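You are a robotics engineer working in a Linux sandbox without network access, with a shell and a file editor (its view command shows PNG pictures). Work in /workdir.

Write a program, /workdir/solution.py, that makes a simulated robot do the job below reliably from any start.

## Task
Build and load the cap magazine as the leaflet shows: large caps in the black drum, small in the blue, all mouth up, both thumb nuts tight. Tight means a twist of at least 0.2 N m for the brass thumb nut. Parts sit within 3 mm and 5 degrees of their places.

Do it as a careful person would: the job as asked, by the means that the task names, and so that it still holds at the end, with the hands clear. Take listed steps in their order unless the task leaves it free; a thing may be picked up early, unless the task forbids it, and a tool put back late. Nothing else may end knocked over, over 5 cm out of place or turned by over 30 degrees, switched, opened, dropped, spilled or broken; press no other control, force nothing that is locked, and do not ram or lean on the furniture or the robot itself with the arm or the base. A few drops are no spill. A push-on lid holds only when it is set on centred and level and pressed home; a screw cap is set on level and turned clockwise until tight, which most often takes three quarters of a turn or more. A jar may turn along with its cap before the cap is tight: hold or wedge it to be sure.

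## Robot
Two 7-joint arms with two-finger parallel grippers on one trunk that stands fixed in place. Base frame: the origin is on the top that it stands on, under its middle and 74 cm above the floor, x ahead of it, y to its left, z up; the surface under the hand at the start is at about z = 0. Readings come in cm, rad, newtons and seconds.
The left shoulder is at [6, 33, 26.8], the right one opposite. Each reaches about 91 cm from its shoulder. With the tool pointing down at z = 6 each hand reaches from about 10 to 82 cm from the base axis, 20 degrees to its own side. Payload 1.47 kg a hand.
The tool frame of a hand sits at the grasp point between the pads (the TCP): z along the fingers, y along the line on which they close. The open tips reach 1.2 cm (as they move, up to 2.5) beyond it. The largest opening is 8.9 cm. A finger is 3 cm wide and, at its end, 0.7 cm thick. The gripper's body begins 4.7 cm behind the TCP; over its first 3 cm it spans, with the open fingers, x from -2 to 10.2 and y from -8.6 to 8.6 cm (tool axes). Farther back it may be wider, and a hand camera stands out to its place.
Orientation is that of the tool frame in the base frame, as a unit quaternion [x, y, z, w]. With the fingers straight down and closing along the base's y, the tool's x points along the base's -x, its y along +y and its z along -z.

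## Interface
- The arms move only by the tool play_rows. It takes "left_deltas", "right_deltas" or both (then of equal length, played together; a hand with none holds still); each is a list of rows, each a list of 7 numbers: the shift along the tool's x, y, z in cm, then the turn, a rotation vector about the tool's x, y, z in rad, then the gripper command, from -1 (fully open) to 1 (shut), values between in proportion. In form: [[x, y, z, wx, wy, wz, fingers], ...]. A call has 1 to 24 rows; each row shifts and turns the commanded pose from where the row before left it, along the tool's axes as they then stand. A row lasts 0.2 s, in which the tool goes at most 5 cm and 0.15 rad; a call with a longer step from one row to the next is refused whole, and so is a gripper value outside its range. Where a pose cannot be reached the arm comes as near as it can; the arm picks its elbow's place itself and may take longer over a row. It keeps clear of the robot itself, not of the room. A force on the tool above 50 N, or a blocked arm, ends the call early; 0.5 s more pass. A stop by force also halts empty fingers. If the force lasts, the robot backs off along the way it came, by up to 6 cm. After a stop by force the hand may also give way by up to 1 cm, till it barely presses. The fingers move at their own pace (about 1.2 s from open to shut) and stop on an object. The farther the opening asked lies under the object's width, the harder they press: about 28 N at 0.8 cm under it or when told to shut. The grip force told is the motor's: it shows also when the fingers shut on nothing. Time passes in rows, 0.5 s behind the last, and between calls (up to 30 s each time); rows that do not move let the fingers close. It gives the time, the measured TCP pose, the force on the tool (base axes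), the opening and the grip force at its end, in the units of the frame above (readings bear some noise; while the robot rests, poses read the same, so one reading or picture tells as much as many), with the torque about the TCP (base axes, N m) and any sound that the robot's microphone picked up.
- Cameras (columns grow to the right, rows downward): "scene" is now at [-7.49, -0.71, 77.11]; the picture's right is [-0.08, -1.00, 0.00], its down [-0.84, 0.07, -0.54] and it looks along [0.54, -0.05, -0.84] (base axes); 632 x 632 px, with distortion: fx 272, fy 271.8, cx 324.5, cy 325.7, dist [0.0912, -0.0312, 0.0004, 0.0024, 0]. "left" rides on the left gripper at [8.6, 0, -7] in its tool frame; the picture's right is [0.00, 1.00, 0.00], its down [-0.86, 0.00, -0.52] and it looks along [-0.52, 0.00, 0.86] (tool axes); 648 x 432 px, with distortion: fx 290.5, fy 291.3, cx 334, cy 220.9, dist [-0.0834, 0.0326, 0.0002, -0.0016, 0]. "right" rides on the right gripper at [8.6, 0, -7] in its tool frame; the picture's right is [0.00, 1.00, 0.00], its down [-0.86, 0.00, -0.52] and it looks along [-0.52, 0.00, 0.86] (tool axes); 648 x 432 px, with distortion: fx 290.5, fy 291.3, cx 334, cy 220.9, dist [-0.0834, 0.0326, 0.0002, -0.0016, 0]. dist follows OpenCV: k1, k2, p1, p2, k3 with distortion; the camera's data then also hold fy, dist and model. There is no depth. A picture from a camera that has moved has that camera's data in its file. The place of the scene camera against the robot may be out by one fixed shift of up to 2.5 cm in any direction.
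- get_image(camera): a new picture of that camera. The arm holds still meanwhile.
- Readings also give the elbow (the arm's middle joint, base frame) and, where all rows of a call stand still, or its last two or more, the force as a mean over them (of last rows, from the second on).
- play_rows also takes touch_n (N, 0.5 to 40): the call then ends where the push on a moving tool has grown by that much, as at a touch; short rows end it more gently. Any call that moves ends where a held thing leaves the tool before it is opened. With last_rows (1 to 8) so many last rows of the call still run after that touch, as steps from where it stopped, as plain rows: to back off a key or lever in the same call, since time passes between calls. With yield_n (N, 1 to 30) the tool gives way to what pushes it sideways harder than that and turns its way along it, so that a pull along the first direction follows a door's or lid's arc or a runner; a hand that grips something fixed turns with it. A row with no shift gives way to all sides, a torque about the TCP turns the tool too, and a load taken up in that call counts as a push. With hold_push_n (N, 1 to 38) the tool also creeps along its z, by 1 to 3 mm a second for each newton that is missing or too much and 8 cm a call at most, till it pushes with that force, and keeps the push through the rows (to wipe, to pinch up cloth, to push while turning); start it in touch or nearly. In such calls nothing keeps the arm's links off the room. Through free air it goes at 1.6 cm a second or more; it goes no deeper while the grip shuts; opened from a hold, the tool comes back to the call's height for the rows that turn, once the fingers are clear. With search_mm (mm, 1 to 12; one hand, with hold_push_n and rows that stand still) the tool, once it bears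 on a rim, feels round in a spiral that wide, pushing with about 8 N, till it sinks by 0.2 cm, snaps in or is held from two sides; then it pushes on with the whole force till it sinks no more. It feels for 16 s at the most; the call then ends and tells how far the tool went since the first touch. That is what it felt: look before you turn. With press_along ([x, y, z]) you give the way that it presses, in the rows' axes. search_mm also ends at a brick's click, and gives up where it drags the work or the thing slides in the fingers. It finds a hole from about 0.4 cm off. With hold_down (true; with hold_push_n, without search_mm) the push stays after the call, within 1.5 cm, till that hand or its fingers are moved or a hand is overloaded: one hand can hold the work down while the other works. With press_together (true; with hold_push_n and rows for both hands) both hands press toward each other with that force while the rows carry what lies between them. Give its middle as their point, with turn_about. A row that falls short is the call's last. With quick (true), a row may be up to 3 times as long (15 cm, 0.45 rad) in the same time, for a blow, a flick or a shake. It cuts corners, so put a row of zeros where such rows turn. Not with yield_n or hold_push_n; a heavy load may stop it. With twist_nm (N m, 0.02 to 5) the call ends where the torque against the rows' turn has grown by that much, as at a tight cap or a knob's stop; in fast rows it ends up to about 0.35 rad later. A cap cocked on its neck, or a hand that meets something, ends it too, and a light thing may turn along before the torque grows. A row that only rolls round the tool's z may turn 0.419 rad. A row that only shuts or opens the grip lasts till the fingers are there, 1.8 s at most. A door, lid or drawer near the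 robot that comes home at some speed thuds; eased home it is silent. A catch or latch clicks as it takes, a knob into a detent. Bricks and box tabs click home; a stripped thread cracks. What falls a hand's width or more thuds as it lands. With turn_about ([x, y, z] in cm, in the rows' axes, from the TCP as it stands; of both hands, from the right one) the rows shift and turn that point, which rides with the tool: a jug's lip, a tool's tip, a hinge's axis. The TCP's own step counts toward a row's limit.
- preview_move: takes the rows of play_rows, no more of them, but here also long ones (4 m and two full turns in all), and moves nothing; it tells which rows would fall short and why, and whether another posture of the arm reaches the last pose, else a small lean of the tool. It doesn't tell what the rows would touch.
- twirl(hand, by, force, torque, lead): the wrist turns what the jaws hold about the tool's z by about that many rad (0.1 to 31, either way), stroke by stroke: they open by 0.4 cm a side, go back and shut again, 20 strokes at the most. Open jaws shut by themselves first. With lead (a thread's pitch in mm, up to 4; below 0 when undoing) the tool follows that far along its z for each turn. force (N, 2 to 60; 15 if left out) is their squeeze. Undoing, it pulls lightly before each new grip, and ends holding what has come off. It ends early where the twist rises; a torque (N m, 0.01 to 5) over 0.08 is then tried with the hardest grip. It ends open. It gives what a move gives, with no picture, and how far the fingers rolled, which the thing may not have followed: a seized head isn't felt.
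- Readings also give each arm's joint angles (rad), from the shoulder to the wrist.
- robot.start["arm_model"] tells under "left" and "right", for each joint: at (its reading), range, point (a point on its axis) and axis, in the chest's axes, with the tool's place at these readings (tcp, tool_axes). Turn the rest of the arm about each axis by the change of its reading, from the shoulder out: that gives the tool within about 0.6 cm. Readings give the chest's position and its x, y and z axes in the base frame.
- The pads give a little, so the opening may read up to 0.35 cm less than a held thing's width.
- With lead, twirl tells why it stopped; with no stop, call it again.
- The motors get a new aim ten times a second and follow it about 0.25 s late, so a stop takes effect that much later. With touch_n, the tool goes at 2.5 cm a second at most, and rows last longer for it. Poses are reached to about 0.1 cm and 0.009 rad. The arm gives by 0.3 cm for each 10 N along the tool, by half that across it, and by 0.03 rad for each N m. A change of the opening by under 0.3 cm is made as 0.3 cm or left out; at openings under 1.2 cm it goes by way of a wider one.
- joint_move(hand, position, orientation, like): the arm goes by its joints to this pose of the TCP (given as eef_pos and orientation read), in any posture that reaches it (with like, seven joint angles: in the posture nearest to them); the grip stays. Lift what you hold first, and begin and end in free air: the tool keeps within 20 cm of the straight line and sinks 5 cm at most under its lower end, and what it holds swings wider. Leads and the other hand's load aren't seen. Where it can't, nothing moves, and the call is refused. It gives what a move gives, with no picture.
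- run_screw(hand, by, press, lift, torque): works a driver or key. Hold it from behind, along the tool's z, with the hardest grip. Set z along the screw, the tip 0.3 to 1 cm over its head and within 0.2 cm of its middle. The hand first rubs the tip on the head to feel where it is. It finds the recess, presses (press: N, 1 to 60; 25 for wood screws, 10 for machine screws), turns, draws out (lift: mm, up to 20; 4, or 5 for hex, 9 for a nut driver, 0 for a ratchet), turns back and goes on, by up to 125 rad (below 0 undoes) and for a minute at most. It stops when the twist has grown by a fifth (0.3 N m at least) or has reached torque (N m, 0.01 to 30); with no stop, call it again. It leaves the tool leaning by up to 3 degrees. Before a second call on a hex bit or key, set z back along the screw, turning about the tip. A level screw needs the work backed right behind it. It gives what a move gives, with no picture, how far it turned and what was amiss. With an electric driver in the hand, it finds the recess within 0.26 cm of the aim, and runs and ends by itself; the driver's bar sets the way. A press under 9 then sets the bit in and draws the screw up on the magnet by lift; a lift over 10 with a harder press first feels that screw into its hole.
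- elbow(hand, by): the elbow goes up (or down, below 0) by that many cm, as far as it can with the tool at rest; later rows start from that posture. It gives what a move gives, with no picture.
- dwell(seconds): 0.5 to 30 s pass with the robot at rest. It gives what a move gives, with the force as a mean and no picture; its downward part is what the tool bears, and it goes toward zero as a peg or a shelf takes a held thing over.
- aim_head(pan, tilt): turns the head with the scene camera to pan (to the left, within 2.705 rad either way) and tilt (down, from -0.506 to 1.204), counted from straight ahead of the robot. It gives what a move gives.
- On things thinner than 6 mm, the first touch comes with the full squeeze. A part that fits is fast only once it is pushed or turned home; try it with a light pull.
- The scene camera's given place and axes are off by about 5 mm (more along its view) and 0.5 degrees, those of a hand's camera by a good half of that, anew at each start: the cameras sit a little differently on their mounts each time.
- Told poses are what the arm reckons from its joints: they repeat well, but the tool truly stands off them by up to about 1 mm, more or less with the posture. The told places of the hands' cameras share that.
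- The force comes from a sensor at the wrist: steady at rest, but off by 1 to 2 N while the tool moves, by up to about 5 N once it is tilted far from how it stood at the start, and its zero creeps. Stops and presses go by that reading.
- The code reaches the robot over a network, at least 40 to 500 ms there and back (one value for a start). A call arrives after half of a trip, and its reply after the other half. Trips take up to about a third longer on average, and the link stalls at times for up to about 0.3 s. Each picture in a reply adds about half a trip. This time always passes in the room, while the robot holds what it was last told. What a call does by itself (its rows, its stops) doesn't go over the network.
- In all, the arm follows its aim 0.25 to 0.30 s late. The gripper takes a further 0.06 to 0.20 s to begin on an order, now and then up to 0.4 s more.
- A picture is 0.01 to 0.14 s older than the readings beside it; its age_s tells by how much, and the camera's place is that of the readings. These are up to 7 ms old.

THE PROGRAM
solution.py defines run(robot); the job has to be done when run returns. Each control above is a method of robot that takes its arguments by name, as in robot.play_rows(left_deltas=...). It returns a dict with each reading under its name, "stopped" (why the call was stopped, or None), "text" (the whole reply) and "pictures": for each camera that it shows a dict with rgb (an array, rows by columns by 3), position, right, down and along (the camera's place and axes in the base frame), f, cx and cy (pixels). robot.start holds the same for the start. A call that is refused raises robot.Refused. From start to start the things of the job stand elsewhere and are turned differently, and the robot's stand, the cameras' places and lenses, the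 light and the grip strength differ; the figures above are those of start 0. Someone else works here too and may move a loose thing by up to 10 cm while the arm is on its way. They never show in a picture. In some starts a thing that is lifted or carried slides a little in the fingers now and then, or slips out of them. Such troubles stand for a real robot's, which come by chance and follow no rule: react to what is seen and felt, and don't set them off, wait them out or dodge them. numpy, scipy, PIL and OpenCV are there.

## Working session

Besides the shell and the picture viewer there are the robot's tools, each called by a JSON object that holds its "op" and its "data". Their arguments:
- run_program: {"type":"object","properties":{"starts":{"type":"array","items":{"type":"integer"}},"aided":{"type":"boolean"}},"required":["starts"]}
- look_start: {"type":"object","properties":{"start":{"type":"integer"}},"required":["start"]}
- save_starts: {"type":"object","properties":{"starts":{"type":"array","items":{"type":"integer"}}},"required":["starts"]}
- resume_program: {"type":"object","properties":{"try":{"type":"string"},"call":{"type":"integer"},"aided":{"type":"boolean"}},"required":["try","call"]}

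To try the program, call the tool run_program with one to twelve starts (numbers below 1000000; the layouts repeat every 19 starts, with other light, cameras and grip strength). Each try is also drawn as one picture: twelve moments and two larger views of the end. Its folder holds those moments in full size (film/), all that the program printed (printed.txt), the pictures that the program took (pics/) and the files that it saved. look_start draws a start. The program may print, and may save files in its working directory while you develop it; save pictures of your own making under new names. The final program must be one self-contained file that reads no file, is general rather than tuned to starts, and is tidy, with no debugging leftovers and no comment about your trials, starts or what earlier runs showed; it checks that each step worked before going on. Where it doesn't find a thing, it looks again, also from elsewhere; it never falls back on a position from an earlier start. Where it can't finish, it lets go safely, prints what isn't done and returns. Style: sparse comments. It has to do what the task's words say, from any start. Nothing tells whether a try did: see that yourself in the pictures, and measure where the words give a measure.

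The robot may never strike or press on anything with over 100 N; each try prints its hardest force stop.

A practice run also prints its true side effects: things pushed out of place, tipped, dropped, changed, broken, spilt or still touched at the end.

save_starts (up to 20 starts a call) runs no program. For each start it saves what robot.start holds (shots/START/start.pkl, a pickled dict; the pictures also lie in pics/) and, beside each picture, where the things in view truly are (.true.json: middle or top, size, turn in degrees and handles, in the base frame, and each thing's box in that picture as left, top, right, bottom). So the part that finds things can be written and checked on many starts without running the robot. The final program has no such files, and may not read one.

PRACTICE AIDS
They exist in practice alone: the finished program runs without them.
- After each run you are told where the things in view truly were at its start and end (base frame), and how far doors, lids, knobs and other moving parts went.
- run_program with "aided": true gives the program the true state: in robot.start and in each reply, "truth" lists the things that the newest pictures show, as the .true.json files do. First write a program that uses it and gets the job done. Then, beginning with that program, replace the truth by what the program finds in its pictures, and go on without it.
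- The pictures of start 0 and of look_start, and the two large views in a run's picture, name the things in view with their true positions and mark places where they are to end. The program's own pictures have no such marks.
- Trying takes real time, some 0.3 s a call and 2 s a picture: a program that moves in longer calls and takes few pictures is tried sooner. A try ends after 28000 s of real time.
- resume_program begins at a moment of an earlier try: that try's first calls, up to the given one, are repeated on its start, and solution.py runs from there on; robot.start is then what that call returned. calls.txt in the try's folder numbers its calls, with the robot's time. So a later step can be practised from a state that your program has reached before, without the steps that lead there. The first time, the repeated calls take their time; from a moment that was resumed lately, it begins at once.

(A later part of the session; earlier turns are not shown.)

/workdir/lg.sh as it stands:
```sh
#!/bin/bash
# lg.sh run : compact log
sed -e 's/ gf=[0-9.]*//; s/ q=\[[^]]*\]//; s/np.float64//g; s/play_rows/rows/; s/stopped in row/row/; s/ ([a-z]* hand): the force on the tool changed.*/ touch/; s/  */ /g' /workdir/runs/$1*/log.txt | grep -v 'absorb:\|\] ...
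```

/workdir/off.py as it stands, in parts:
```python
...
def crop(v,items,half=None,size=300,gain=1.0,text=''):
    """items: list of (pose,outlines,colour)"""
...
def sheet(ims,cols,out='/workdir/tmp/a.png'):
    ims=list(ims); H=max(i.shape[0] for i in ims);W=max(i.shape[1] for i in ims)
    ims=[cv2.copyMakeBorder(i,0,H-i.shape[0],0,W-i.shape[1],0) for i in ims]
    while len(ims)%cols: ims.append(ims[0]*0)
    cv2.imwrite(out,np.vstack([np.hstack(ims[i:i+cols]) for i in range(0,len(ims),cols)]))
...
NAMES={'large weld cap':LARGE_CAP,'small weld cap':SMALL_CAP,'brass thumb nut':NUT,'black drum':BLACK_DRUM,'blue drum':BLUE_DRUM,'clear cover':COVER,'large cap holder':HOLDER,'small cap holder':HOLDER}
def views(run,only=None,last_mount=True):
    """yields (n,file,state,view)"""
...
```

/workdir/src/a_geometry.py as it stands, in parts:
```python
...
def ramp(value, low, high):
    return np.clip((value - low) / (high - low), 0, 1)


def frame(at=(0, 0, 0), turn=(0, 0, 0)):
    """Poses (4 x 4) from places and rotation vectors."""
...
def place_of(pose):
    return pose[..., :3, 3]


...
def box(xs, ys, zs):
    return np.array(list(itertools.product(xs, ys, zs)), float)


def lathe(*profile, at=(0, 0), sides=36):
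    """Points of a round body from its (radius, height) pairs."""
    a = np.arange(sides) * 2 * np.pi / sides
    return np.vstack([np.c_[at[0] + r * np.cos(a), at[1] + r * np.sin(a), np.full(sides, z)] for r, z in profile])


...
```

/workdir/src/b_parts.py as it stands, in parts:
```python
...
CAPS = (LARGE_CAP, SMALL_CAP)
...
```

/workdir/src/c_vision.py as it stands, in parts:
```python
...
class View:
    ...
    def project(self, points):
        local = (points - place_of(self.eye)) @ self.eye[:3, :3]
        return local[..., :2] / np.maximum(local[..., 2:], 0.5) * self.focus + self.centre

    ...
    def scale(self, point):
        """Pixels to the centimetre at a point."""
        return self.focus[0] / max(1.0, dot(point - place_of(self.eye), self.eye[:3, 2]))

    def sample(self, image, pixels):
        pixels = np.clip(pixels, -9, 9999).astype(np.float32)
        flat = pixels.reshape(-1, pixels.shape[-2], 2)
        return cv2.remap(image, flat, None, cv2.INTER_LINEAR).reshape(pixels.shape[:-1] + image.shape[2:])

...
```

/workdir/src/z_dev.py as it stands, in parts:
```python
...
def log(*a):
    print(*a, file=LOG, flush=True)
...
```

{"op": "run_program", "data": {"starts": [13], "aided": true}}

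```text
start 13: the program ran to its end; ended at 415 s after 202 calls; force stops 0; side effects: none; picture: runs/012_start13/film.png
truly, at the start (base frame, cm): black drum middle [71.5, -15.4, 1.3], turned -26.0 degrees; large weld cap middle [75.5, 21.6, 1.0], turned 26.0 degrees; large weld cap middle [81.7, -0.9, 1.0], turned 142.0 degrees; large weld cap middle [83.3, 20.4, 1.0], turned -82.0 degrees; large weld cap middle [62.4, 12.9, 1.0], turned -169.0 degrees; large weld cap middle [71.5, -0.7, 1.0], turned -151.0 degrees; large weld cap middle [61.2, 20.0, 1.0], turned -9.0 degrees; blue drum middle [29.0, 24.9, 1.3], turned -88.0 degrees; small weld cap middle [45.0, 10.6, 0.8], turned 56.0 degrees; small weld cap middle [18.9, 6.3, 0.8], turned 48.0 degrees; small weld cap middle [41.1, 10.8, 0.8], turned -49.0 degrees; small weld cap middle [62.0, 7.1, 0.8], turned -126.0 degrees; small weld cap middle [36.4, -16.2, 0.8], turned 11.0 degrees; small weld cap middle [45.1, 16.0, 0.8], turned -175.0 degrees; clear cover middle [52.2, -16.4, 1.6], turned 178.0 degrees; brass thumb nut middle [67.6, 18.8, 0.9], turned 22.0 degrees
truly, at the end (base frame, cm): black drum middle [57.6, 0.0, 2.7], turned 1.0 degrees; large weld cap middle [67.5, 12.6, 0.8], turned 46.0 degrees; large weld cap middle [83.3, 20.4, 1.0], turned -82.0 degrees; large weld cap middle [62.7, 14.5, 0.8], turned 171.0 degrees; large weld cap middle [71.1, -2.5, 0.8], turned 168.0 degrees; large weld cap middle [61.2, 20.0, 1.0], turned -9.0 degrees; blue drum middle [46.4, 0.0, 2.7], turned -120.0 degrees; small weld cap middle [47.6, 7.6, 0.6], turned 17.0 degrees; small weld cap middle [18.9, 6.3, 0.8], turned 48.0 degrees; small weld cap middle [51.4, -3.3,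 2.0], turned 6.0 degrees; small weld cap middle [35.7, -17.3, 0.6], turned -30.0 degrees; small weld cap middle [46.0, 14.2, 0.6], turned -129.0 degrees; clear cover middle [52.2, -16.4, 1.6], turned 178.0 degrees; brass thumb nut middle [70.2, 18.7, 0.9], turned 8.0 degrees; brass thumb nut middle [49.6, 8.3, 0.9], turned -72.0 degrees; leaflet middle [50.3, -34.3, 13.3], turned -179.0 degrees
t 415.1
```

```bash
cd /workdir; ./lg.sh 012_start13 260 | grep -n "DROP\|skip\|TROUBLE\|REFUSED\|STOP\|inspect" | cut -c1-330; grep -c picture runs/012*/log.txt
```

```text
54: inspect black drum (array([-0.02, 0.01, 0. ]), 0.77) TRUE black drum d=[-0.05 0.02 0. ] dyaw 1.1 tilt 0
64:[48] t=115.9 rows r n=11 [38.33 11.7 10.4 ] yaw -89.4 tilt 0.6 w=1.71 F=[0.1, -0.1, 0.3] STOP row 6 (right hand): the held thing left the tool; the commanded pose is now the measured one 
65: TROUBLE in mount: row 6 (right hand): the held thing left the tool; the commanded pose is now the measured one
83:[64] t=146.6 rows r n=19 {'touch_n': 5} [46.5 0.08 7.96] yaw -104.3 tilt 0.3 w=2.55 F=[-1.0, -0.9, -0.8] STOP row 11 touch
84:[65] t=150.7 rows r n=1 {'hold_push_n': 8, 'search_mm': 4} [46.46 -0.07 5.44] yaw -104.0 tilt 0.6 w=2.55 F=[0.2, 0.1, 0.1] STOP row 1 (right hand): it sank and bears again, or is held from two sides; the commanded pose is now the measured one {'the right tool 
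87: inspect blue drum (array([0. , 0.03, 0. ]), 0.78) TRUE blue drum d=[-0.05 0.01 0. ] dyaw 0.1 tilt 0
99: DROP ('large cap', 2.5, 0, [62.4, 12.9, 4.2]) [('large wel', [62.7, 14.5, 0.8], 171.0, 90)]
101: skip there is no way to take the small cap
115: DROP ('large cap', 4.2, 0, [71.4, -0.8, 4.1]) [('large wel', [62.7, 14.5, 0.8], 171.0, 90), ('large wel', [71.1, -2.5, 0.8], 168.0, 90)]
127: DROP ('small cap', 4.2, 0, [36.6, -16.2, 4.2]) [('large wel', [62.7, 14.5, 0.8], 171.0, 90), ('large wel', [71.1, -2.5, 0.8], 168.0, 90), ('small wel', [35.7, -17.3, 0.6], -30.0, 90)]
138: DROP ('large cap', 6.5, 0, [81.8, -0.9, 4.2]) [('large wel', [79.6, -2.2, 0.8], 119.0, 90), ('large wel', [62.7, 14.5, 0.8], 171.0, 90), ('large wel', [71.1, -2.5, 0.8], 168.0, 90), ('small wel', [35.7, -17.3, 0.6], -30.0, 90)]
150: DROP ('small cap', 6.5, 0, [45.2, 15.9, 4.1]) [('large wel', [62.7, 14.5, 0.8], 171.0, 90), ('large wel', [71.1, -2.5, 0.8], 168.0, 90), ('small wel', [35.7, -17.3, 0.6], -30.0, 90), ('small wel', [46.0, 14.2, 0.6], -129.0, 90)]
152: skip there is no free way
166: DROP ('small cap', 4.2, 1, [45.0, 10.6, 4.2]) [('large wel', [62.7, 14.5, 0.8], 171.0, 90), ('large wel', [71.1, -2.5, 0.8], 168.0, 90), ('small wel', [47.6, 7.5, 0.6], 17.0, 82), ('small wel', [35.7, -17.3, 0.6], -30.0, 90), ('small wel', [46.0, 14.2, 0.6], 
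173:[142] t=286.4 rows r n=5 {'touch_n': 5} [49.74 8.24 3.76] yaw -90.0 tilt 0.4 w=3.61 F=[0.2, 0.1, 0.8] STOP row 5 touch
174: skip the fingers met something at the thumb nut
187:[153] t=310.0 rows l n=10 [65.9 7.61 8.21] yaw 171.1 tilt 0.6 w=0.73 F=[0.8, 0.2, -0.3] STOP row 6 (left hand): the held thing left the tool; the commanded pose is now the measured one 
188: skip row 6 (left hand): the held thing left the tool; the commanded pose is now the measured one
202: DROP ('small cap', 5.5, 3, [52.0, -4.5, 5.5]) [('large wel', [62.7, 14.5, 0.8], 171.0, 90), ('large wel', [71.1, -2.5, 0.8], 168.0, 90), ('small wel', [47.6, 7.6, 0.6], 17.0, 82), ('small wel', [51.4, -3.3, 2.0], 6.0, 82), ('small wel', [35.7, -17.3, 0.6], -3
216: DROP ('thumb nut', 4.2, 4, [67.7, 18.8, 4.3]) [('large wel', [67.5, 12.6, 0.8], 46.0, 90), ('large wel', [62.7, 14.5, 0.8], 171.0, 90), ('large wel', [71.1, -2.5, 0.8], 168.0, 90), ('small wel', [47.6, 7.6, 0.6], 17.0, 82), ('small wel', [51.4, -3.3, 2.0], 6.
226:[196] joint_move REFUSED it found no way there; nothing moved
230: DROP end [('large wel', [62.7, 14.5, 0.8], 171.0, 90), ('large wel', [71.1, -2.5, 0.8], 168.0, 90), ('small wel', [47.6, 7.6, 0.6], 17.0, 82), ('small wel', [51.4, -3.3, 2.0], 6.0, 82), ('small wel', [35.7, -17.3, 0.6], -30.0, 90), ('small wel', [46.0, 14.2, 
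45
```

View /workdir/runs/012_start13/film.png

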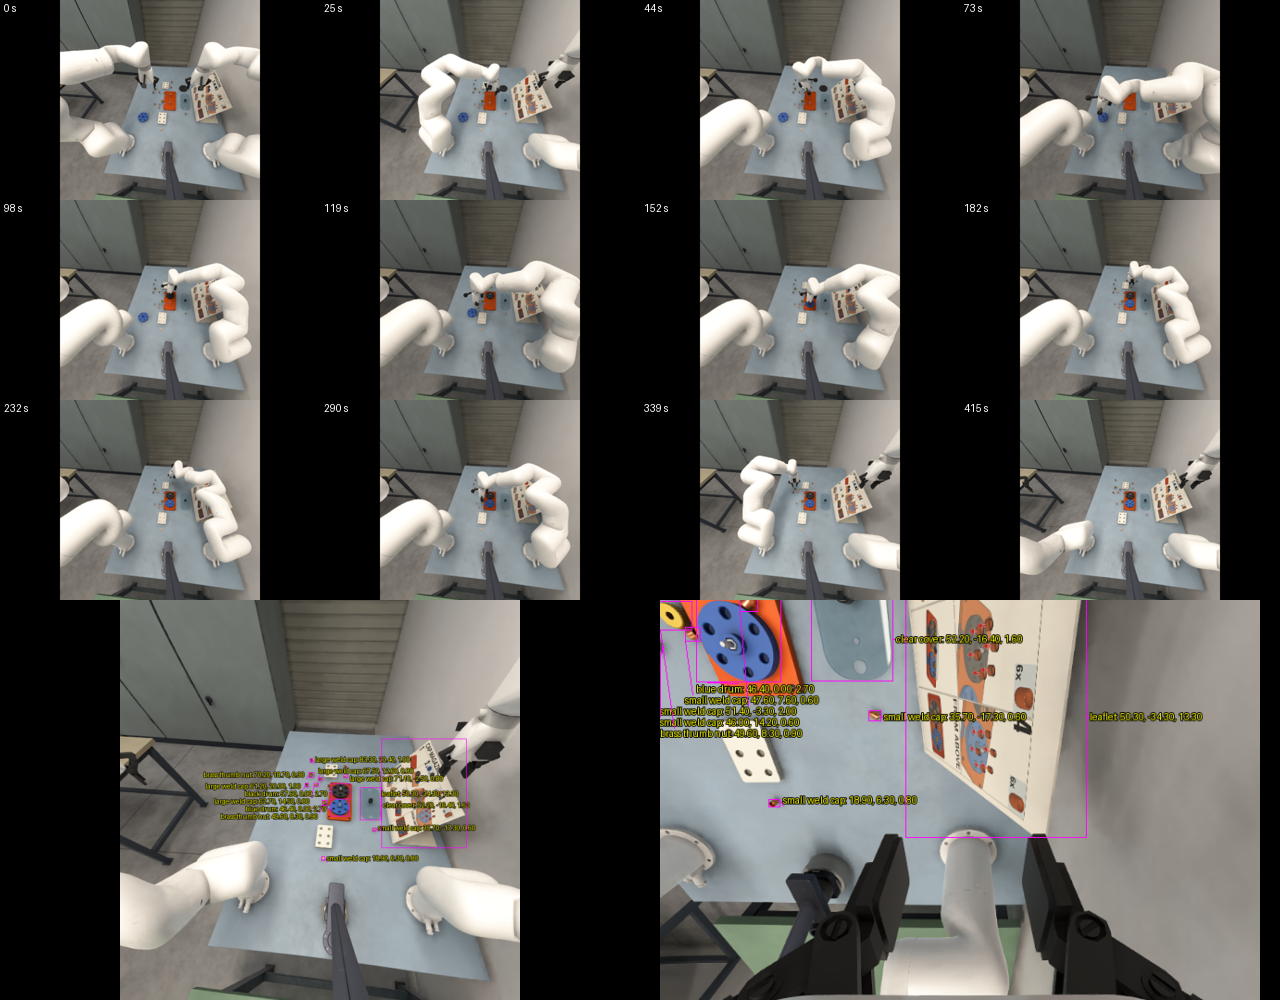

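```bash
cd /workdir && ./lg.sh 012_start13 150 | sed -n '1,24p;42,88p;99,102p;150,153p;166,190p;216,232p' | cut -c1-150
```

```text
[1] t=4.0 joint_move l n=0 [36.99 33.03 39. ] yaw -180.0 tilt 0.2 w=8.88 F=[0.5, -0.4, -0.1] 
[2] t=8.1 joint_move r n=0 [ 36.99 -33.06 39. ] yaw -179.8 tilt 0.2 w=8.88 F=[0.4, 0.3, 0.0] 
[4] t=11.6 joint_move l n=0 [20. 60.71 38.97] yaw -117.1 tilt 0.3 w=8.88 F=[0.4, 0.7, -0.2] 
[5] t=16.3 joint_move l n=0 [37.03 33. 38.95] yaw -179.8 tilt 0.3 w=8.88 F=[-0.1, 0.3, 0.0] 
[6] t=19.9 joint_move l n=0 [50.91 -4.04 17.2 ] yaw -105.0 tilt 20.3 w=8.88 F=[-0.3, -0.6, -0.6] 
[8] t=24.6 joint_move l n=0 [53.06 -0.74 12.57] yaw 150.0 tilt 0.1 w=8.88 F=[0.2, -0.3, -0.3] 
[10] t=29.6 joint_move l n=0 [53.73 1.08 20.24] yaw 29.9 tilt 19.9 w=8.88 F=[-0.1, 0.3, -0.4] 
[12] t=33.2 joint_move l n=0 [51.27 2.88 14.32] yaw 105.1 tilt 20.2 w=8.88 F=[0.4, -0.2, 0.2] 
[14] t=36.8 rows l n=7 [51.23 2.83 38.9 ] yaw 104.9 tilt 20.0 w=8.88 F=[0.5, 0.1, -0.4] 
[15] t=39.8 joint_move l n=0 [20.05 60.65 38.97] yaw -116.9 tilt 0.3 w=8.88 F=[0.3, -0.1, -0.2] 
[16] t=43.8 rows r n=13 [51.31 2.54 17.16] yaw 104.8 tilt 20.2 w=8.88 F=[-0.2, 0.2, 0.1] 
[18] t=48.5 joint_move r n=0 [53.52 0.57 12.6 ] yaw -149.8 tilt 0.1 w=8.88 F=[0.2, 0.1, -0.2] 
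[20] t=53.4 joint_move r n=0 [53.89 -0.87 20.24] yaw -30.0 tilt 20.0 w=8.88 F=[0.1, 0.4, -0.2] 
[22] t=57.0 joint_move r n=0 [50.83 -2.76 14.24] yaw -105.2 tilt 20.0 w=8.88 F=[-0.4, 0.5, 0.1] 
 calibrate 26 [52.05 -0.02 0. ] yaw -90.1 tilt 0.0 {'left': (array([ 0.07, -0.03, 0. ]), array([-0. , -0.04, -0.03]), array([ 0.06, -0.07, -0.15])), '
[24] t=67.5 joint_move r n=0 [60.91 22.83 21.99] yaw -120.2 tilt 34.4 w=8.88 F=[-0.2, 0.1, -0.1] 
[26] t=72.5 joint_move r n=0 [25.73 21.5 23.19] yaw -90.2 tilt 20.1 w=8.88 F=[0.2, 0.5, 0.0] 
 leaflet [24.95 -2.18 -0. ] yaw 1.9 tilt 0.0
 large cap [62.46 12.87 0. ] yaw -0.0 tilt 0.0 0.76
 large cap [61.27 19.97 0. ] yaw -0.0 tilt 0.0 0.69
 cap holder [75.51 6.81 -0. ] yaw 89.8 tilt 0.0 0.35
 thumb nut [49.54 8.32 0. ] yaw -0.0 tilt 0.0 0.63
 large cap [71.54 -0.69 0. ] yaw -0.0 tilt 0.0 0.77
 small cap [41.14 10.79 0. ] yaw -0.0 tilt 0.0 0.74
 examine black drum [ 71.53 -15.41 0. ] yaw 4.4 tilt 0.0 0.77 moved 0.08 TRUE black drum d=[-0.03 0.01 -0. ] dyaw -0.4 tilt 0
 plan black drum ('right', (0.07), '[ 71.53 -15.41 3.99] yaw -130.6 tilt 0.0')
[31] t=82.1 rows r n=1 [ 71.67 -15.28 6.05] yaw -130.5 tilt 0.3 w=3.61 F=[0.4, 0.1, 0.2] 
[32] t=84.8 rows r n=5 {'touch_n': 5} [ 71.54 -15.45 4. ] yaw -130.5 tilt 0.2 w=3.61 F=[0.3, -0.1, 3.2] 
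[33] t=86.5 rows r n=1 [ 71.47 -15.42 4.05] yaw -130.5 tilt 0.3 w=2.6 F=[1.1, 0.3, 2.7] 
[34] t=88.1 rows r n=3 [ 71.47 -15.45 7.96] yaw -130.5 tilt 0.2 w=2.6 F=[-0.2, 0.6, -1.4] 
[35] t=90.9 rows r n=8 [57.71 0.01 10.54] yaw -105.2 tilt 0.4 w=2.6 F=[-0.6, 0.0, -1.2] 
 held black drum fit shift [0. 0. 0.04] 0.0 TRUE black drum d=[ 0.03 -0.01 0.01] dyaw 0.3 tilt 0
[37] t=92.8 rows r n=1 {'touch_n': 5} [57.79 -0.16 9.88] yaw -105.2 tilt 0.4 w=2.6 F=[0.0, 0.1, -1.1] 
[38] t=97.5 rows r n=19 {'touch_n': 5} [57.66 -0.09 5.43] yaw -104.7 tilt 0.2 w=2.6 F=[-0.4, 0.2, 0.8] 
[39] t=99.0 rows r n=1 [57.67 -0.1 5.38] yaw -104.7 tilt 0.2 w=3.53 F=[0.7, -0.4, 1.5] 
[40] t=100.8 rows r n=4 [57.66 -0.14 10.11] yaw -104.7 tilt 0.4 w=3.53 F=[-0.2, 0.1, 0.5] 
 inspect black drum (array([-0.02, 0.01, 0. ]), 0.77) TRUE black drum d=[-0.05 0.02 0. ] dyaw 1.1 tilt 0
=== mount blue drum [46.45 -0.01 1.4 ] yaw -90.1 tilt 0.0
 plan blue drum ('right', (0.33), '[29.11 24.88 3.99] yaw -75.0 tilt 0.0')
[42] t=104.6 joint_move r n=0 [29.31 24.78 8.17] yaw -75.2 tilt 0.2 w=3.53 F=[-0.2, 0.1, -0.1] 
 examine blue drum [29.12 24.93 0. ] yaw 2.7 tilt 0.0 0.74 moved 0.05 TRUE blue drum d=[-0.12 -0.03 -0. ] dyaw -0.7 tilt 0
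 plan blue drum ('right', (0.03), '[29.12 24.93 3.99] yaw -72.3 tilt 0.0')
[44] t=107.8 rows r n=1 [29.09 25. 5.91] yaw -72.2 tilt 0.2 w=3.53 F=[-0.2, 0.0, 0.0] 
[45] t=109.5 rows r n=4 {'touch_n': 5} [29.17 24.93 4.04] yaw -72.2 tilt 0.3 w=3.53 F=[-0.1, 0.5, 0.3] 
[46] t=111.8 rows r n=1 [29.17 24.89 4.06] yaw -72.2 tilt 0.2 w=2.55 F=[-0.5, 0.9, 2.4] 
[47] t=113.5 rows r n=3 [29.18 24.81 8.14] yaw -72.2 tilt 0.3 w=2.55 F=[0.2, 0.1, -1.4] 
[48] t=115.9 rows r n=11 [38.33 11.7 10.4 ] yaw -89.4 tilt 0.6 w=1.71 F=[0.1, -0.1, 0.3] STOP row 6 (right hand): the held thing left the tool; the co
 TROUBLE in mount: row 6 (right hand): the held thing left the tool; the commanded pose is now the measured one
[49] t=117.4 rows r n=1 [38.32 11.72 10.38] yaw -89.4 tilt 0.5 w=3.53 F=[0.1, 0.2, 0.3] 
[50] t=118.9 rows r n=3 [38.35 11.73 14.65] yaw -89.4 tilt 0.6 w=3.53 F=[-0.1, 0.3, 0.2] 
[51] t=121.6 rows r n=1 [38.33 11.72 14.58] yaw -89.4 tilt 0.5 w=8.88 F=[-0.2, 0.1, 0.1] 
[52] t=124.6 rows r n=6 [37.17 9.65 23.25] yaw -104.7 tilt 20.2 w=8.88 F=[-0.4, 0.0, 0.2] 
=== mount blue drum [46.45 -0.01 1.4 ] yaw -90.1 tilt 0.0
 plan blue drum ('right', (0.2), '[34.73 16.95 3.99] yaw -90.0 tilt 0.0')
[54] t=127.9 rows r n=1 [37.18 9.64 23.25] yaw -104.8 tilt 20.3 w=3.56 F=[-0.3, 0.2, 0.3] 
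[55] t=130.5 joint_move r n=0 [34.79 16.86 8.23] yaw -90.2 tilt 0.0 w=3.56 F=[-0.4, -0.2, 0.3] 
 examine blue drum [34.69 16.99 0. ] yaw -11.0 tilt 0.0 0.73 moved 0.07 TRUE blue drum d=[-0.09 0.01 0. ] dyaw -0.0 tilt 0
 plan blue drum ('right', (0.03), '[34.69 16.99 3.99] yaw -86.0 tilt 0.0')
[57] t=133.2 rows r n=1 [34.83 16.99 5.92] yaw -85.9 tilt 0.0 w=3.56 F=[-0.3, -0.1, -0.3] 
[58] t=135.7 rows r n=4 {'touch_n': 5} [34.75 16.99 3.99] yaw -86.0 tilt 0.0 w=3.56 F=[0.3, -0.4, 2.3] 
[59] t=137.4 rows r n=1 [34.72 17.08 4.04] yaw -85.9 tilt 0.0 w=2.6 F=[-0.8, -0.1, 3.7] 
[60] t=138.9 rows r n=3 [34.69 16.97 8.17] yaw -85.9 tilt 0.0 w=2.6 F=[0.0, 0.2, -1.3] 
[61] t=141.7 rows r n=8 [46.59 0.05 10.39] yaw -104.9 tilt 0.1 w=2.6 F=[-0.2, 0.2, -1.7] 
 held blue drum fit shift [-0. 0. -0.18] -0.5 TRUE blue drum d=[0.02 0.14 0.05] dyaw -0.1 tilt 0
[63] t=143.5 rows r n=1 {'touch_n': 5} [46.58 0.1 10.12] yaw -104.8 tilt 0.1 w=2.6 F=[-0.1, 0.1, -1.4] 
[64] t=146.6 rows r n=19 {'touch_n': 5} [46.5 0.08 7.96] yaw -104.3 tilt 0.3 w=2.55 F=[-1.0, -0.9, -0.8] STOP row 11 touch
[65] t=150.7 rows r n=1 {'hold_push_n': 8, 'search_mm': 4} [46.46 -0.07 5.44] yaw -104.0 tilt 0.6 w=2.55 F=[0.2, 0.1, 0.1] STOP row 1 (right hand): it
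[66] t=152.2 rows r n=1 [46.45 -0.07 5.43] yaw -104.1 tilt 0.6 w=3.53 F=[0.0, 0.4, -0.4] 
[67] t=153.9 rows r n=4 [46.43 -0.1 10.13] yaw -104.1 tilt 0.6 w=3.53 F=[0.0, 0.7, 0.3] 
 inspect blue drum (array([0. , 0.03, 0. ]), 0.78) TRUE blue drum d=[-0.05 0.01 0. ] dyaw 0.1 tilt 0
 plan large cap ('right', (1.67), '[62.23 12.81 3.36] yaw -165.0 tilt 11.5')
 DROP ('large cap', 2.5, 0, [62.4, 12.9, 4.2]) [('large wel', [62.7, 14.5, 0.8], 171.0, 90)]
 plan small cap None
 skip there is no way to take the small cap
[80] t=176.8 rows r n=1 [62.3 12.82 5.88] yaw -165.0 tilt 11.3 w=5.01 F=[-0.2, 0.0, -0.1] 
 DROP ('small cap', 6.5, 0, [45.2, 15.9, 4.1]) [('large wel', [62.7, 14.5, 0.8], 171.0, 90), ('large wel', [71.1, -2.5, 0.8], 168.0, 90), ('small wel'
 plan large cap ('left', (4.23), '[83.29 20.42 3.5 ] yaw 180.0 tilt 22.9')
 skip there is no free way
[125] t=259.1 rows r n=1 [45.31 15.98 9.58] yaw -150.0 tilt 0.4 w=4.59 F=[-0.2, 0.2, 0.2] 
 DROP ('small cap', 4.2, 1, [45.0, 10.6, 4.2]) [('large wel', [62.7, 14.5, 0.8], 171.0, 90), ('large wel', [71.1, -2.5, 0.8], 168.0, 90), ('small wel'
 plan thumb nut ('right', (1.28), '[49.54 8.32 3.09] yaw -90.0 tilt 0.0')
[138] t=279.1 rows r n=1 [48.98 4.73 7.23] yaw -149.9 tilt 0.0 w=3.61 F=[-0.1, 0.3, 0.4] 
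[139] t=281.4 joint_move r n=0 [49.65 8.33 7.26] yaw -90.2 tilt 0.2 w=3.61 F=[-0.3, 0.6, 0.5] 
 examine thumb nut [49.57 8.29 0. ] yaw -0.0 tilt 0.0 0.76 moved 0.04 TRUE brass thumb nut d=[-0.07 0.01 0. ] dyaw 0.0 tilt 0
 plan thumb nut ('right', (1.18), '[49.57 8.29 3.09] yaw -90.0 tilt 0.0')
[141] t=284.2 rows r n=1 [49.61 8.31 5.15] yaw -90.0 tilt 0.2 w=3.61 F=[0.2, 0.3, 0.6] 
[142] t=286.4 rows r n=5 {'touch_n': 5} [49.74 8.24 3.76] yaw -90.0 tilt 0.4 w=3.61 F=[0.2, 0.1, 0.8] STOP row 5 touch
 skip the fingers met something at the thumb nut
[143] t=287.9 rows r n=1 [49.64 8.21 3.75] yaw -90.0 tilt 0.4 w=5.52 F=[0.2, 0.1, 0.1] 
[144] t=289.5 rows r n=3 [49.68 8.19 7.92] yaw -90.0 tilt 0.4 w=5.52 F=[0.1, 0.5, 0.2] 
 plan large cap ('left', (2.53), '[75.67 21.55 3.11] yaw 180.0 tilt 0.0')
[145] t=293.0 joint_move r n=0 [ 37.05 -33.02 39.02] yaw 179.8 tilt 0.2 w=5.52 F=[0.0, -0.2, 0.4] 
[146] t=295.1 rows l n=1 [20.04 60.59 38.94] yaw -117.0 tilt 0.3 w=2.55 F=[0.2, -0.1, -0.5] 
[147] t=300.1 rows l n=18 [75.54 21.41 7.32] yaw 179.9 tilt 0.4 w=2.55 F=[0.7, -0.2, -0.1] 
 examine large cap [75.59 21.57 0. ] yaw -0.0 tilt 0.0 0.79 moved 0.09 TRUE large weld cap d=[-0.09 0.03 0. ] dyaw 0.0 tilt 0
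 plan large cap ('left', (1.06), '[75.59 21.57 3.11] yaw 180.0 tilt 0.0')
[149] t=302.9 rows l n=1 [75.46 21.65 5.31] yaw 179.9 tilt 0.4 w=2.55 F=[0.4, -0.2, -0.4] 
[150] t=304.8 rows l n=5 {'touch_n': 5} [75.53 21.62 3.13] yaw 179.9 tilt 0.5 w=2.55 F=[0.1, 0.0, 0.0] 
[151] t=306.4 rows l n=1 [75.53 21.61 3.17] yaw 179.9 tilt 0.5 w=1.57 F=[0.2, 0.2, 0.2] 
[152] t=307.9 rows l n=3 [75.53 21.57 7.33] yaw 179.9 tilt 0.4 w=1.57 F=[0.3, -0.2, -0.7] 
[153] t=310.0 rows l n=10 [65.9 7.61 8.21] yaw 171.1 tilt 0.6 w=0.73 F=[0.8, 0.2, -0.3] STOP row 6 (left hand): the held thing left the tool; the comm
 skip row 6 (left hand): the held thing left the tool; the commanded pose is now the measured one
[154] t=311.5 rows l n=1 [65.9 7.61 8.2 ] yaw 171.1 tilt 0.5 w=2.6 F=[0.5, 0.4, 0.0] 
[155] t=313.0 rows l n=3 [65.84 7.54 12.38] yaw 171.1 tilt 0.5 w=2.6 F=[0.3, 0.4, -0.5] 
 DROP ('thumb nut', 4.2, 4, [67.7, 18.8, 4.3]) [('large wel', [67.5, 12.6, 0.8], 46.0, 90), ('large wel', [62.7, 14.5, 0.8], 171.0, 90), ('large wel',
[180] t=355.7 rows l n=1 [67.59 18.85 7.19] yaw -164.8 tilt 40.2 w=8.79 F=[0.4, 0.0, 0.3] 
[181] t=358.2 joint_move l n=0 [51.57 6.84 23.18] yaw -120.1 tilt 19.9 w=8.79 F=[0.4, -0.2, -0.2] 
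[183] t=362.3 joint_move l n=0 [ 56.91 -10.55 23.05] yaw -150.0 tilt 19.8 w=8.79 F=[0.5, 0.0, -0.2] 
[185] t=366.8 joint_move l n=0 [35.67 -1.06 23.18] yaw -165.1 tilt 20.3 w=8.79 F=[0.5, -0.2, 0.1] 
[187] t=371.3 joint_move l n=0 [60.46 24.76 23.15] yaw -120.0 tilt 20.1 w=8.79 F=[0.4, 0.0, -0.4] 
[189] t=376.3 joint_move l n=0 [ 26.73 -18.63 23.16] yaw 180.0 tilt 20.1 w=8.79 F=[0.5, 0.1, 0.0] 
[191] t=381.2 joint_move l n=0 [75.17 -7.68 22. ] yaw 165.0 tilt 34.4 w=8.79 F=[0.7, 0.2, 0.0] 
[193] t=387.8 rows l n=14 [ 24.78 -32.07 23.17] yaw 120.3 tilt 20.2 w=8.79 F=[0.3, 0.0, -0.1] 
[195] t=394.6 joint_move l n=0 [36.96 33.08 39. ] yaw -179.8 tilt 0.3 w=8.79 F=[0.4, 0.5, -0.2] 
[196] joint_move REFUSED it found no way there; nothing moved
[197] t=398.1 joint_move l n=0 [ 0.22 -12.63 38.97] yaw -0.2 tilt 20.2 w=8.79 F=[0.2, 0.3, -0.3] 
[198] t=399.4 rows l n=5 [ 0.34 -12.63 33.12] yaw 0.1 tilt 19.8 w=8.79 F=[0.1, 0.3, -0.6] {'left hand out of reach, approached as far as the arm can':
[199] t=402.4 joint_move l n=0 [ 5.74 -8.57 21.96] yaw -14.9 tilt 34.3 w=8.79 F=[-0.1, 0.4, -0.4] 
 DROP end [('large wel', [62.7, 14.5, 0.8], 171.0, 90), ('large wel', [71.1, -2.5, 0.8], 168.0, 90), ('small wel', [47.6, 7.6, 0.6], 17.0, 82), ('smal
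[201] t=410.6 rows l n=24 [13.5 28.88 39.08] yaw 124.4 tilt 15.9 w=8.79 F=[0.7, -0.1, -0.1] 
[202] t=415.1 rows l n=18 [20.08 60.75 39.07] yaw -117.2 tilt 0.0 w=8.79 F=[0.4, 0.3, -0.6] 
```

```bash
cd /workdir && cat > tmp/ly.py <<'E'
import sys; sys.path.insert(0,'/workdir')
from off import *
def true_pose(t):
    k=NAMES[t['name']]
    return k,frame(t['centre'])
ims=[]
for n,f,s,v in views('012'):
    for t in s['truth'] or []:
        k=NAMES.get(t['name'])
        if k in CAPS and t['tilt']>30:
            c=np.array(t['centre']); d=np.linalg.norm(c-place_of(v.eye))
            if d<24 and v.sample(v.open,v.project(c[None]))[0]>.9:
                ims.append(crop(v,[(frame(c),[lathe((.02,0),(.02,.02))],(0,255,0))],half=2*v.scale(c),size=200,gain=1.2,text=f"{n} {t['name'][:5]} y{t['yaw']} t{t['tilt']}\nd{d:.0f}"))
print(len(ims),t); sheet(ims[:45],9)
E
python tmp/ly.py
```

```text
16 {'name': 'leaflet', 'centre': [50.3, -34.3, 13.3], 'size': [42.0, 19.3, 26.5], 'yaw': -179.0, 'tilt': 0, 'foot_top_z': [0.0, 26.5]}
```

View /workdir/tmp/a.png

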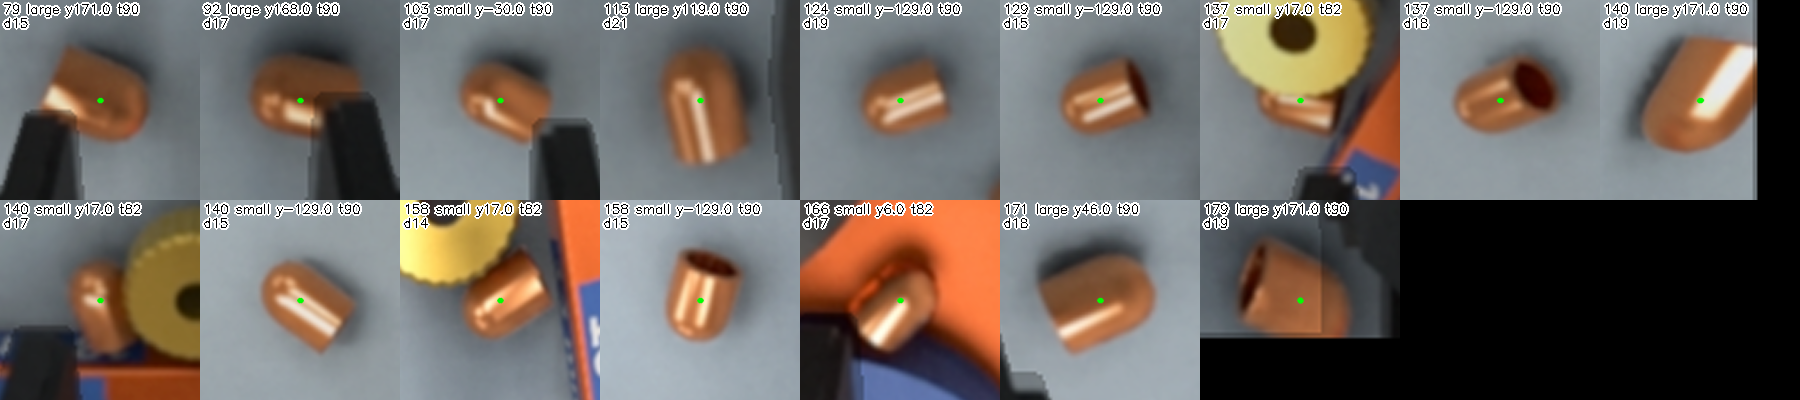

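```bash
cd /workdir && cat > tmp/ob.py <<'E'
import sys; sys.path.insert(0,'/workdir')
from off import *
ims=[]
for n,f,s,v in views('012',only=[166,182,184,186,171]):
    c=np.array([51.4,-3.3,2.0]); p=v.project(c[None])[0]
    if not(20<p[0]<628 and 20<p[1]<412): continue
    a=crop(v,[(frame(c),[lathe((.02,0),(.02,.02))],(0,255,0))],half=7*v.scale(c),size=420,text=str(n)); ims.append(a)
    d=v.colour.copy()
    for ch,lo,hi in ((d[...,0]-d[...,2],.3,1.9),(d[...,0]-d[...,1],.1,1.3),((d[...,1]-d[...,2])/np.maximum(d[...,0]-d[...,2],.2),.1,.7)):
        v.colour=np.log(8+cv2.applyColorMap((ramp(ch,lo,hi)*255).astype(np.uint8),cv2.COLORMAP_JET)[...,::-1].astype(np.float32))
        ims.append(crop(v,[(frame(c),[lathe((.02,0),(.02,.02))],(0,255,0))],half=7*v.scale(c),size=420))
sheet(ims,4)
E
python tmp/ob.py
```

```text
(no output)
```

View /workdir/tmp/a.png

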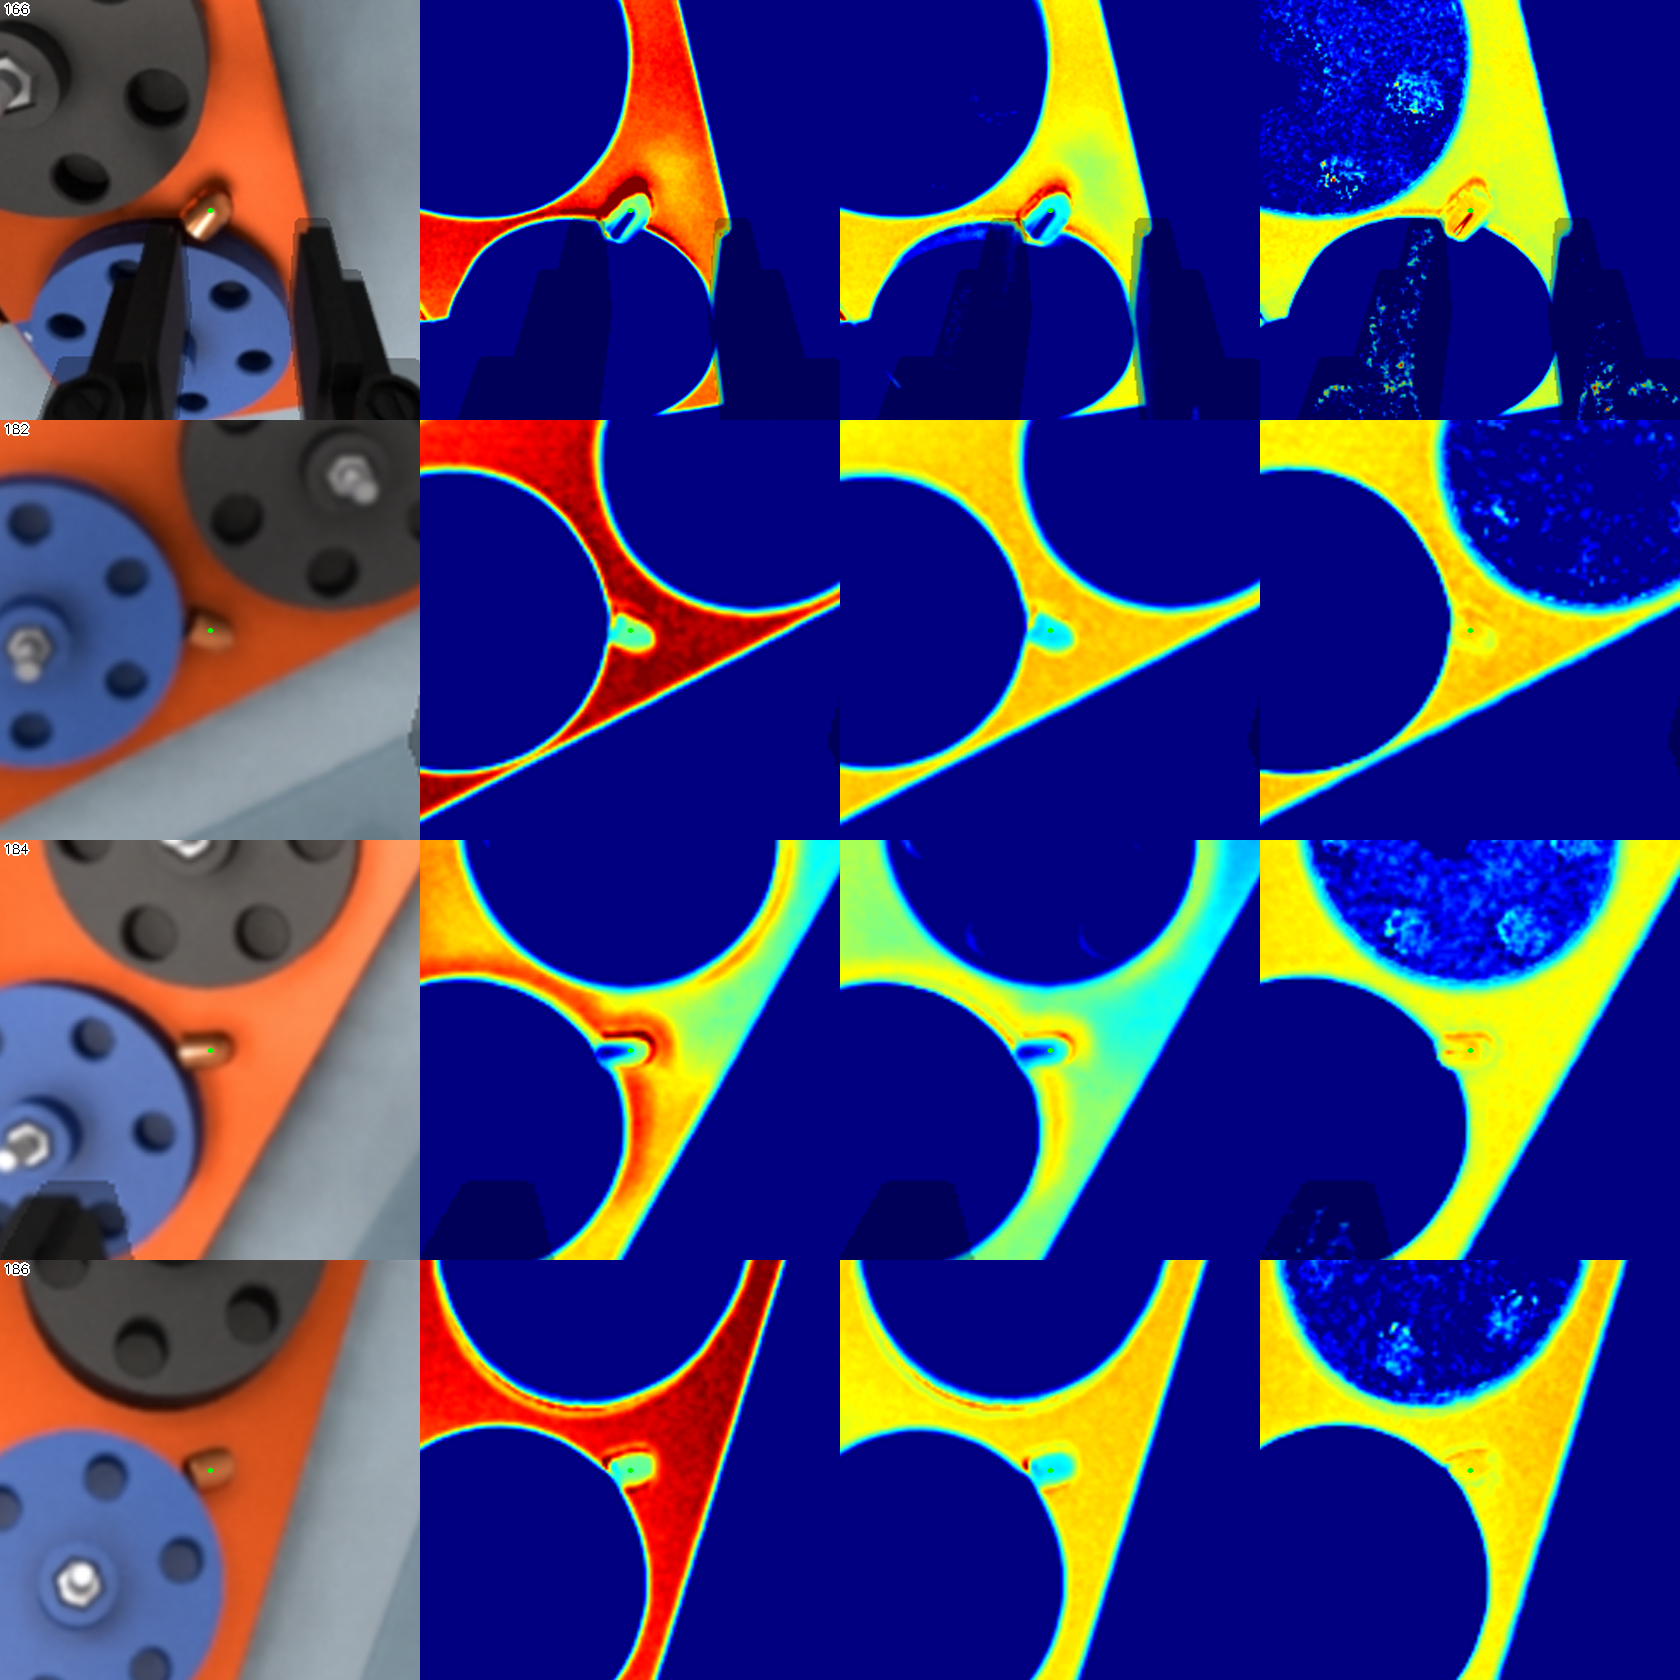

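```bash
cd /workdir && cat > tmp/ho.py <<'E'
import sys; sys.path.insert(0,'/workdir')
from off import *
import random
random.seed(1)
def ref(v):
    warmth = v.colour[..., 0] - v.colour[..., 2]
    plain = (warmth[::4, ::4] < 0.05) & (v.colour[::4, ::4, 0] > np.log(65))
    bluer = plain & (warmth[::4, ::4] <= np.percentile(warmth[::4, ::4][plain], 70))
    return np.median(v.colour[::4, ::4][bluer], axis=0)
ims=[]
for run in ('012','010','009','008_start12'):
  L=[]
  for n,f,s,v in views(run):
    for t in s['truth'] or []:
        k=NAMES.get(t['name'])
        if k in CAPS:
            c=np.array(t['centre']); d=np.linalg.norm(c-place_of(v.eye))
            if d<40 and v.sample(v.open,v.project(c+box((-1,1),(-1,1),(0,)))).min()>.9 and not s.get('load') and random.random()<(.5 if d<20 else .12): 
                a=crop(v,[(frame(c),[lathe((.02,0),(.02,.02))],(0,255,0))],half=1.7*v.scale(c),size=120,text=f"{t['name'][:1]} t{t['tilt']} d{d:.0f}")
                col=v.colour; dd=col-ref(v)
                v.colour=np.log(8+cv2.applyColorMap((ramp(dd[...,0]-dd[...,1],.1,1.5)*255).astype(np.uint8),cv2.COLORMAP_JET)[...,::-1].astype(np.float32))
                b=crop(v,[(frame(c),[lathe((.02,0),(.02,.02))],(0,255,0))],half=1.7*v.scale(c),size=120); v.colour=col
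                L.append(np.vstack([a,b]))
  random.shuffle(L); ims+=L[:15]+[L[0]*0]*(15-len(L[:15]))
sheet(ims,15)
E
python tmp/ho.py
```

```text
(no output)
```

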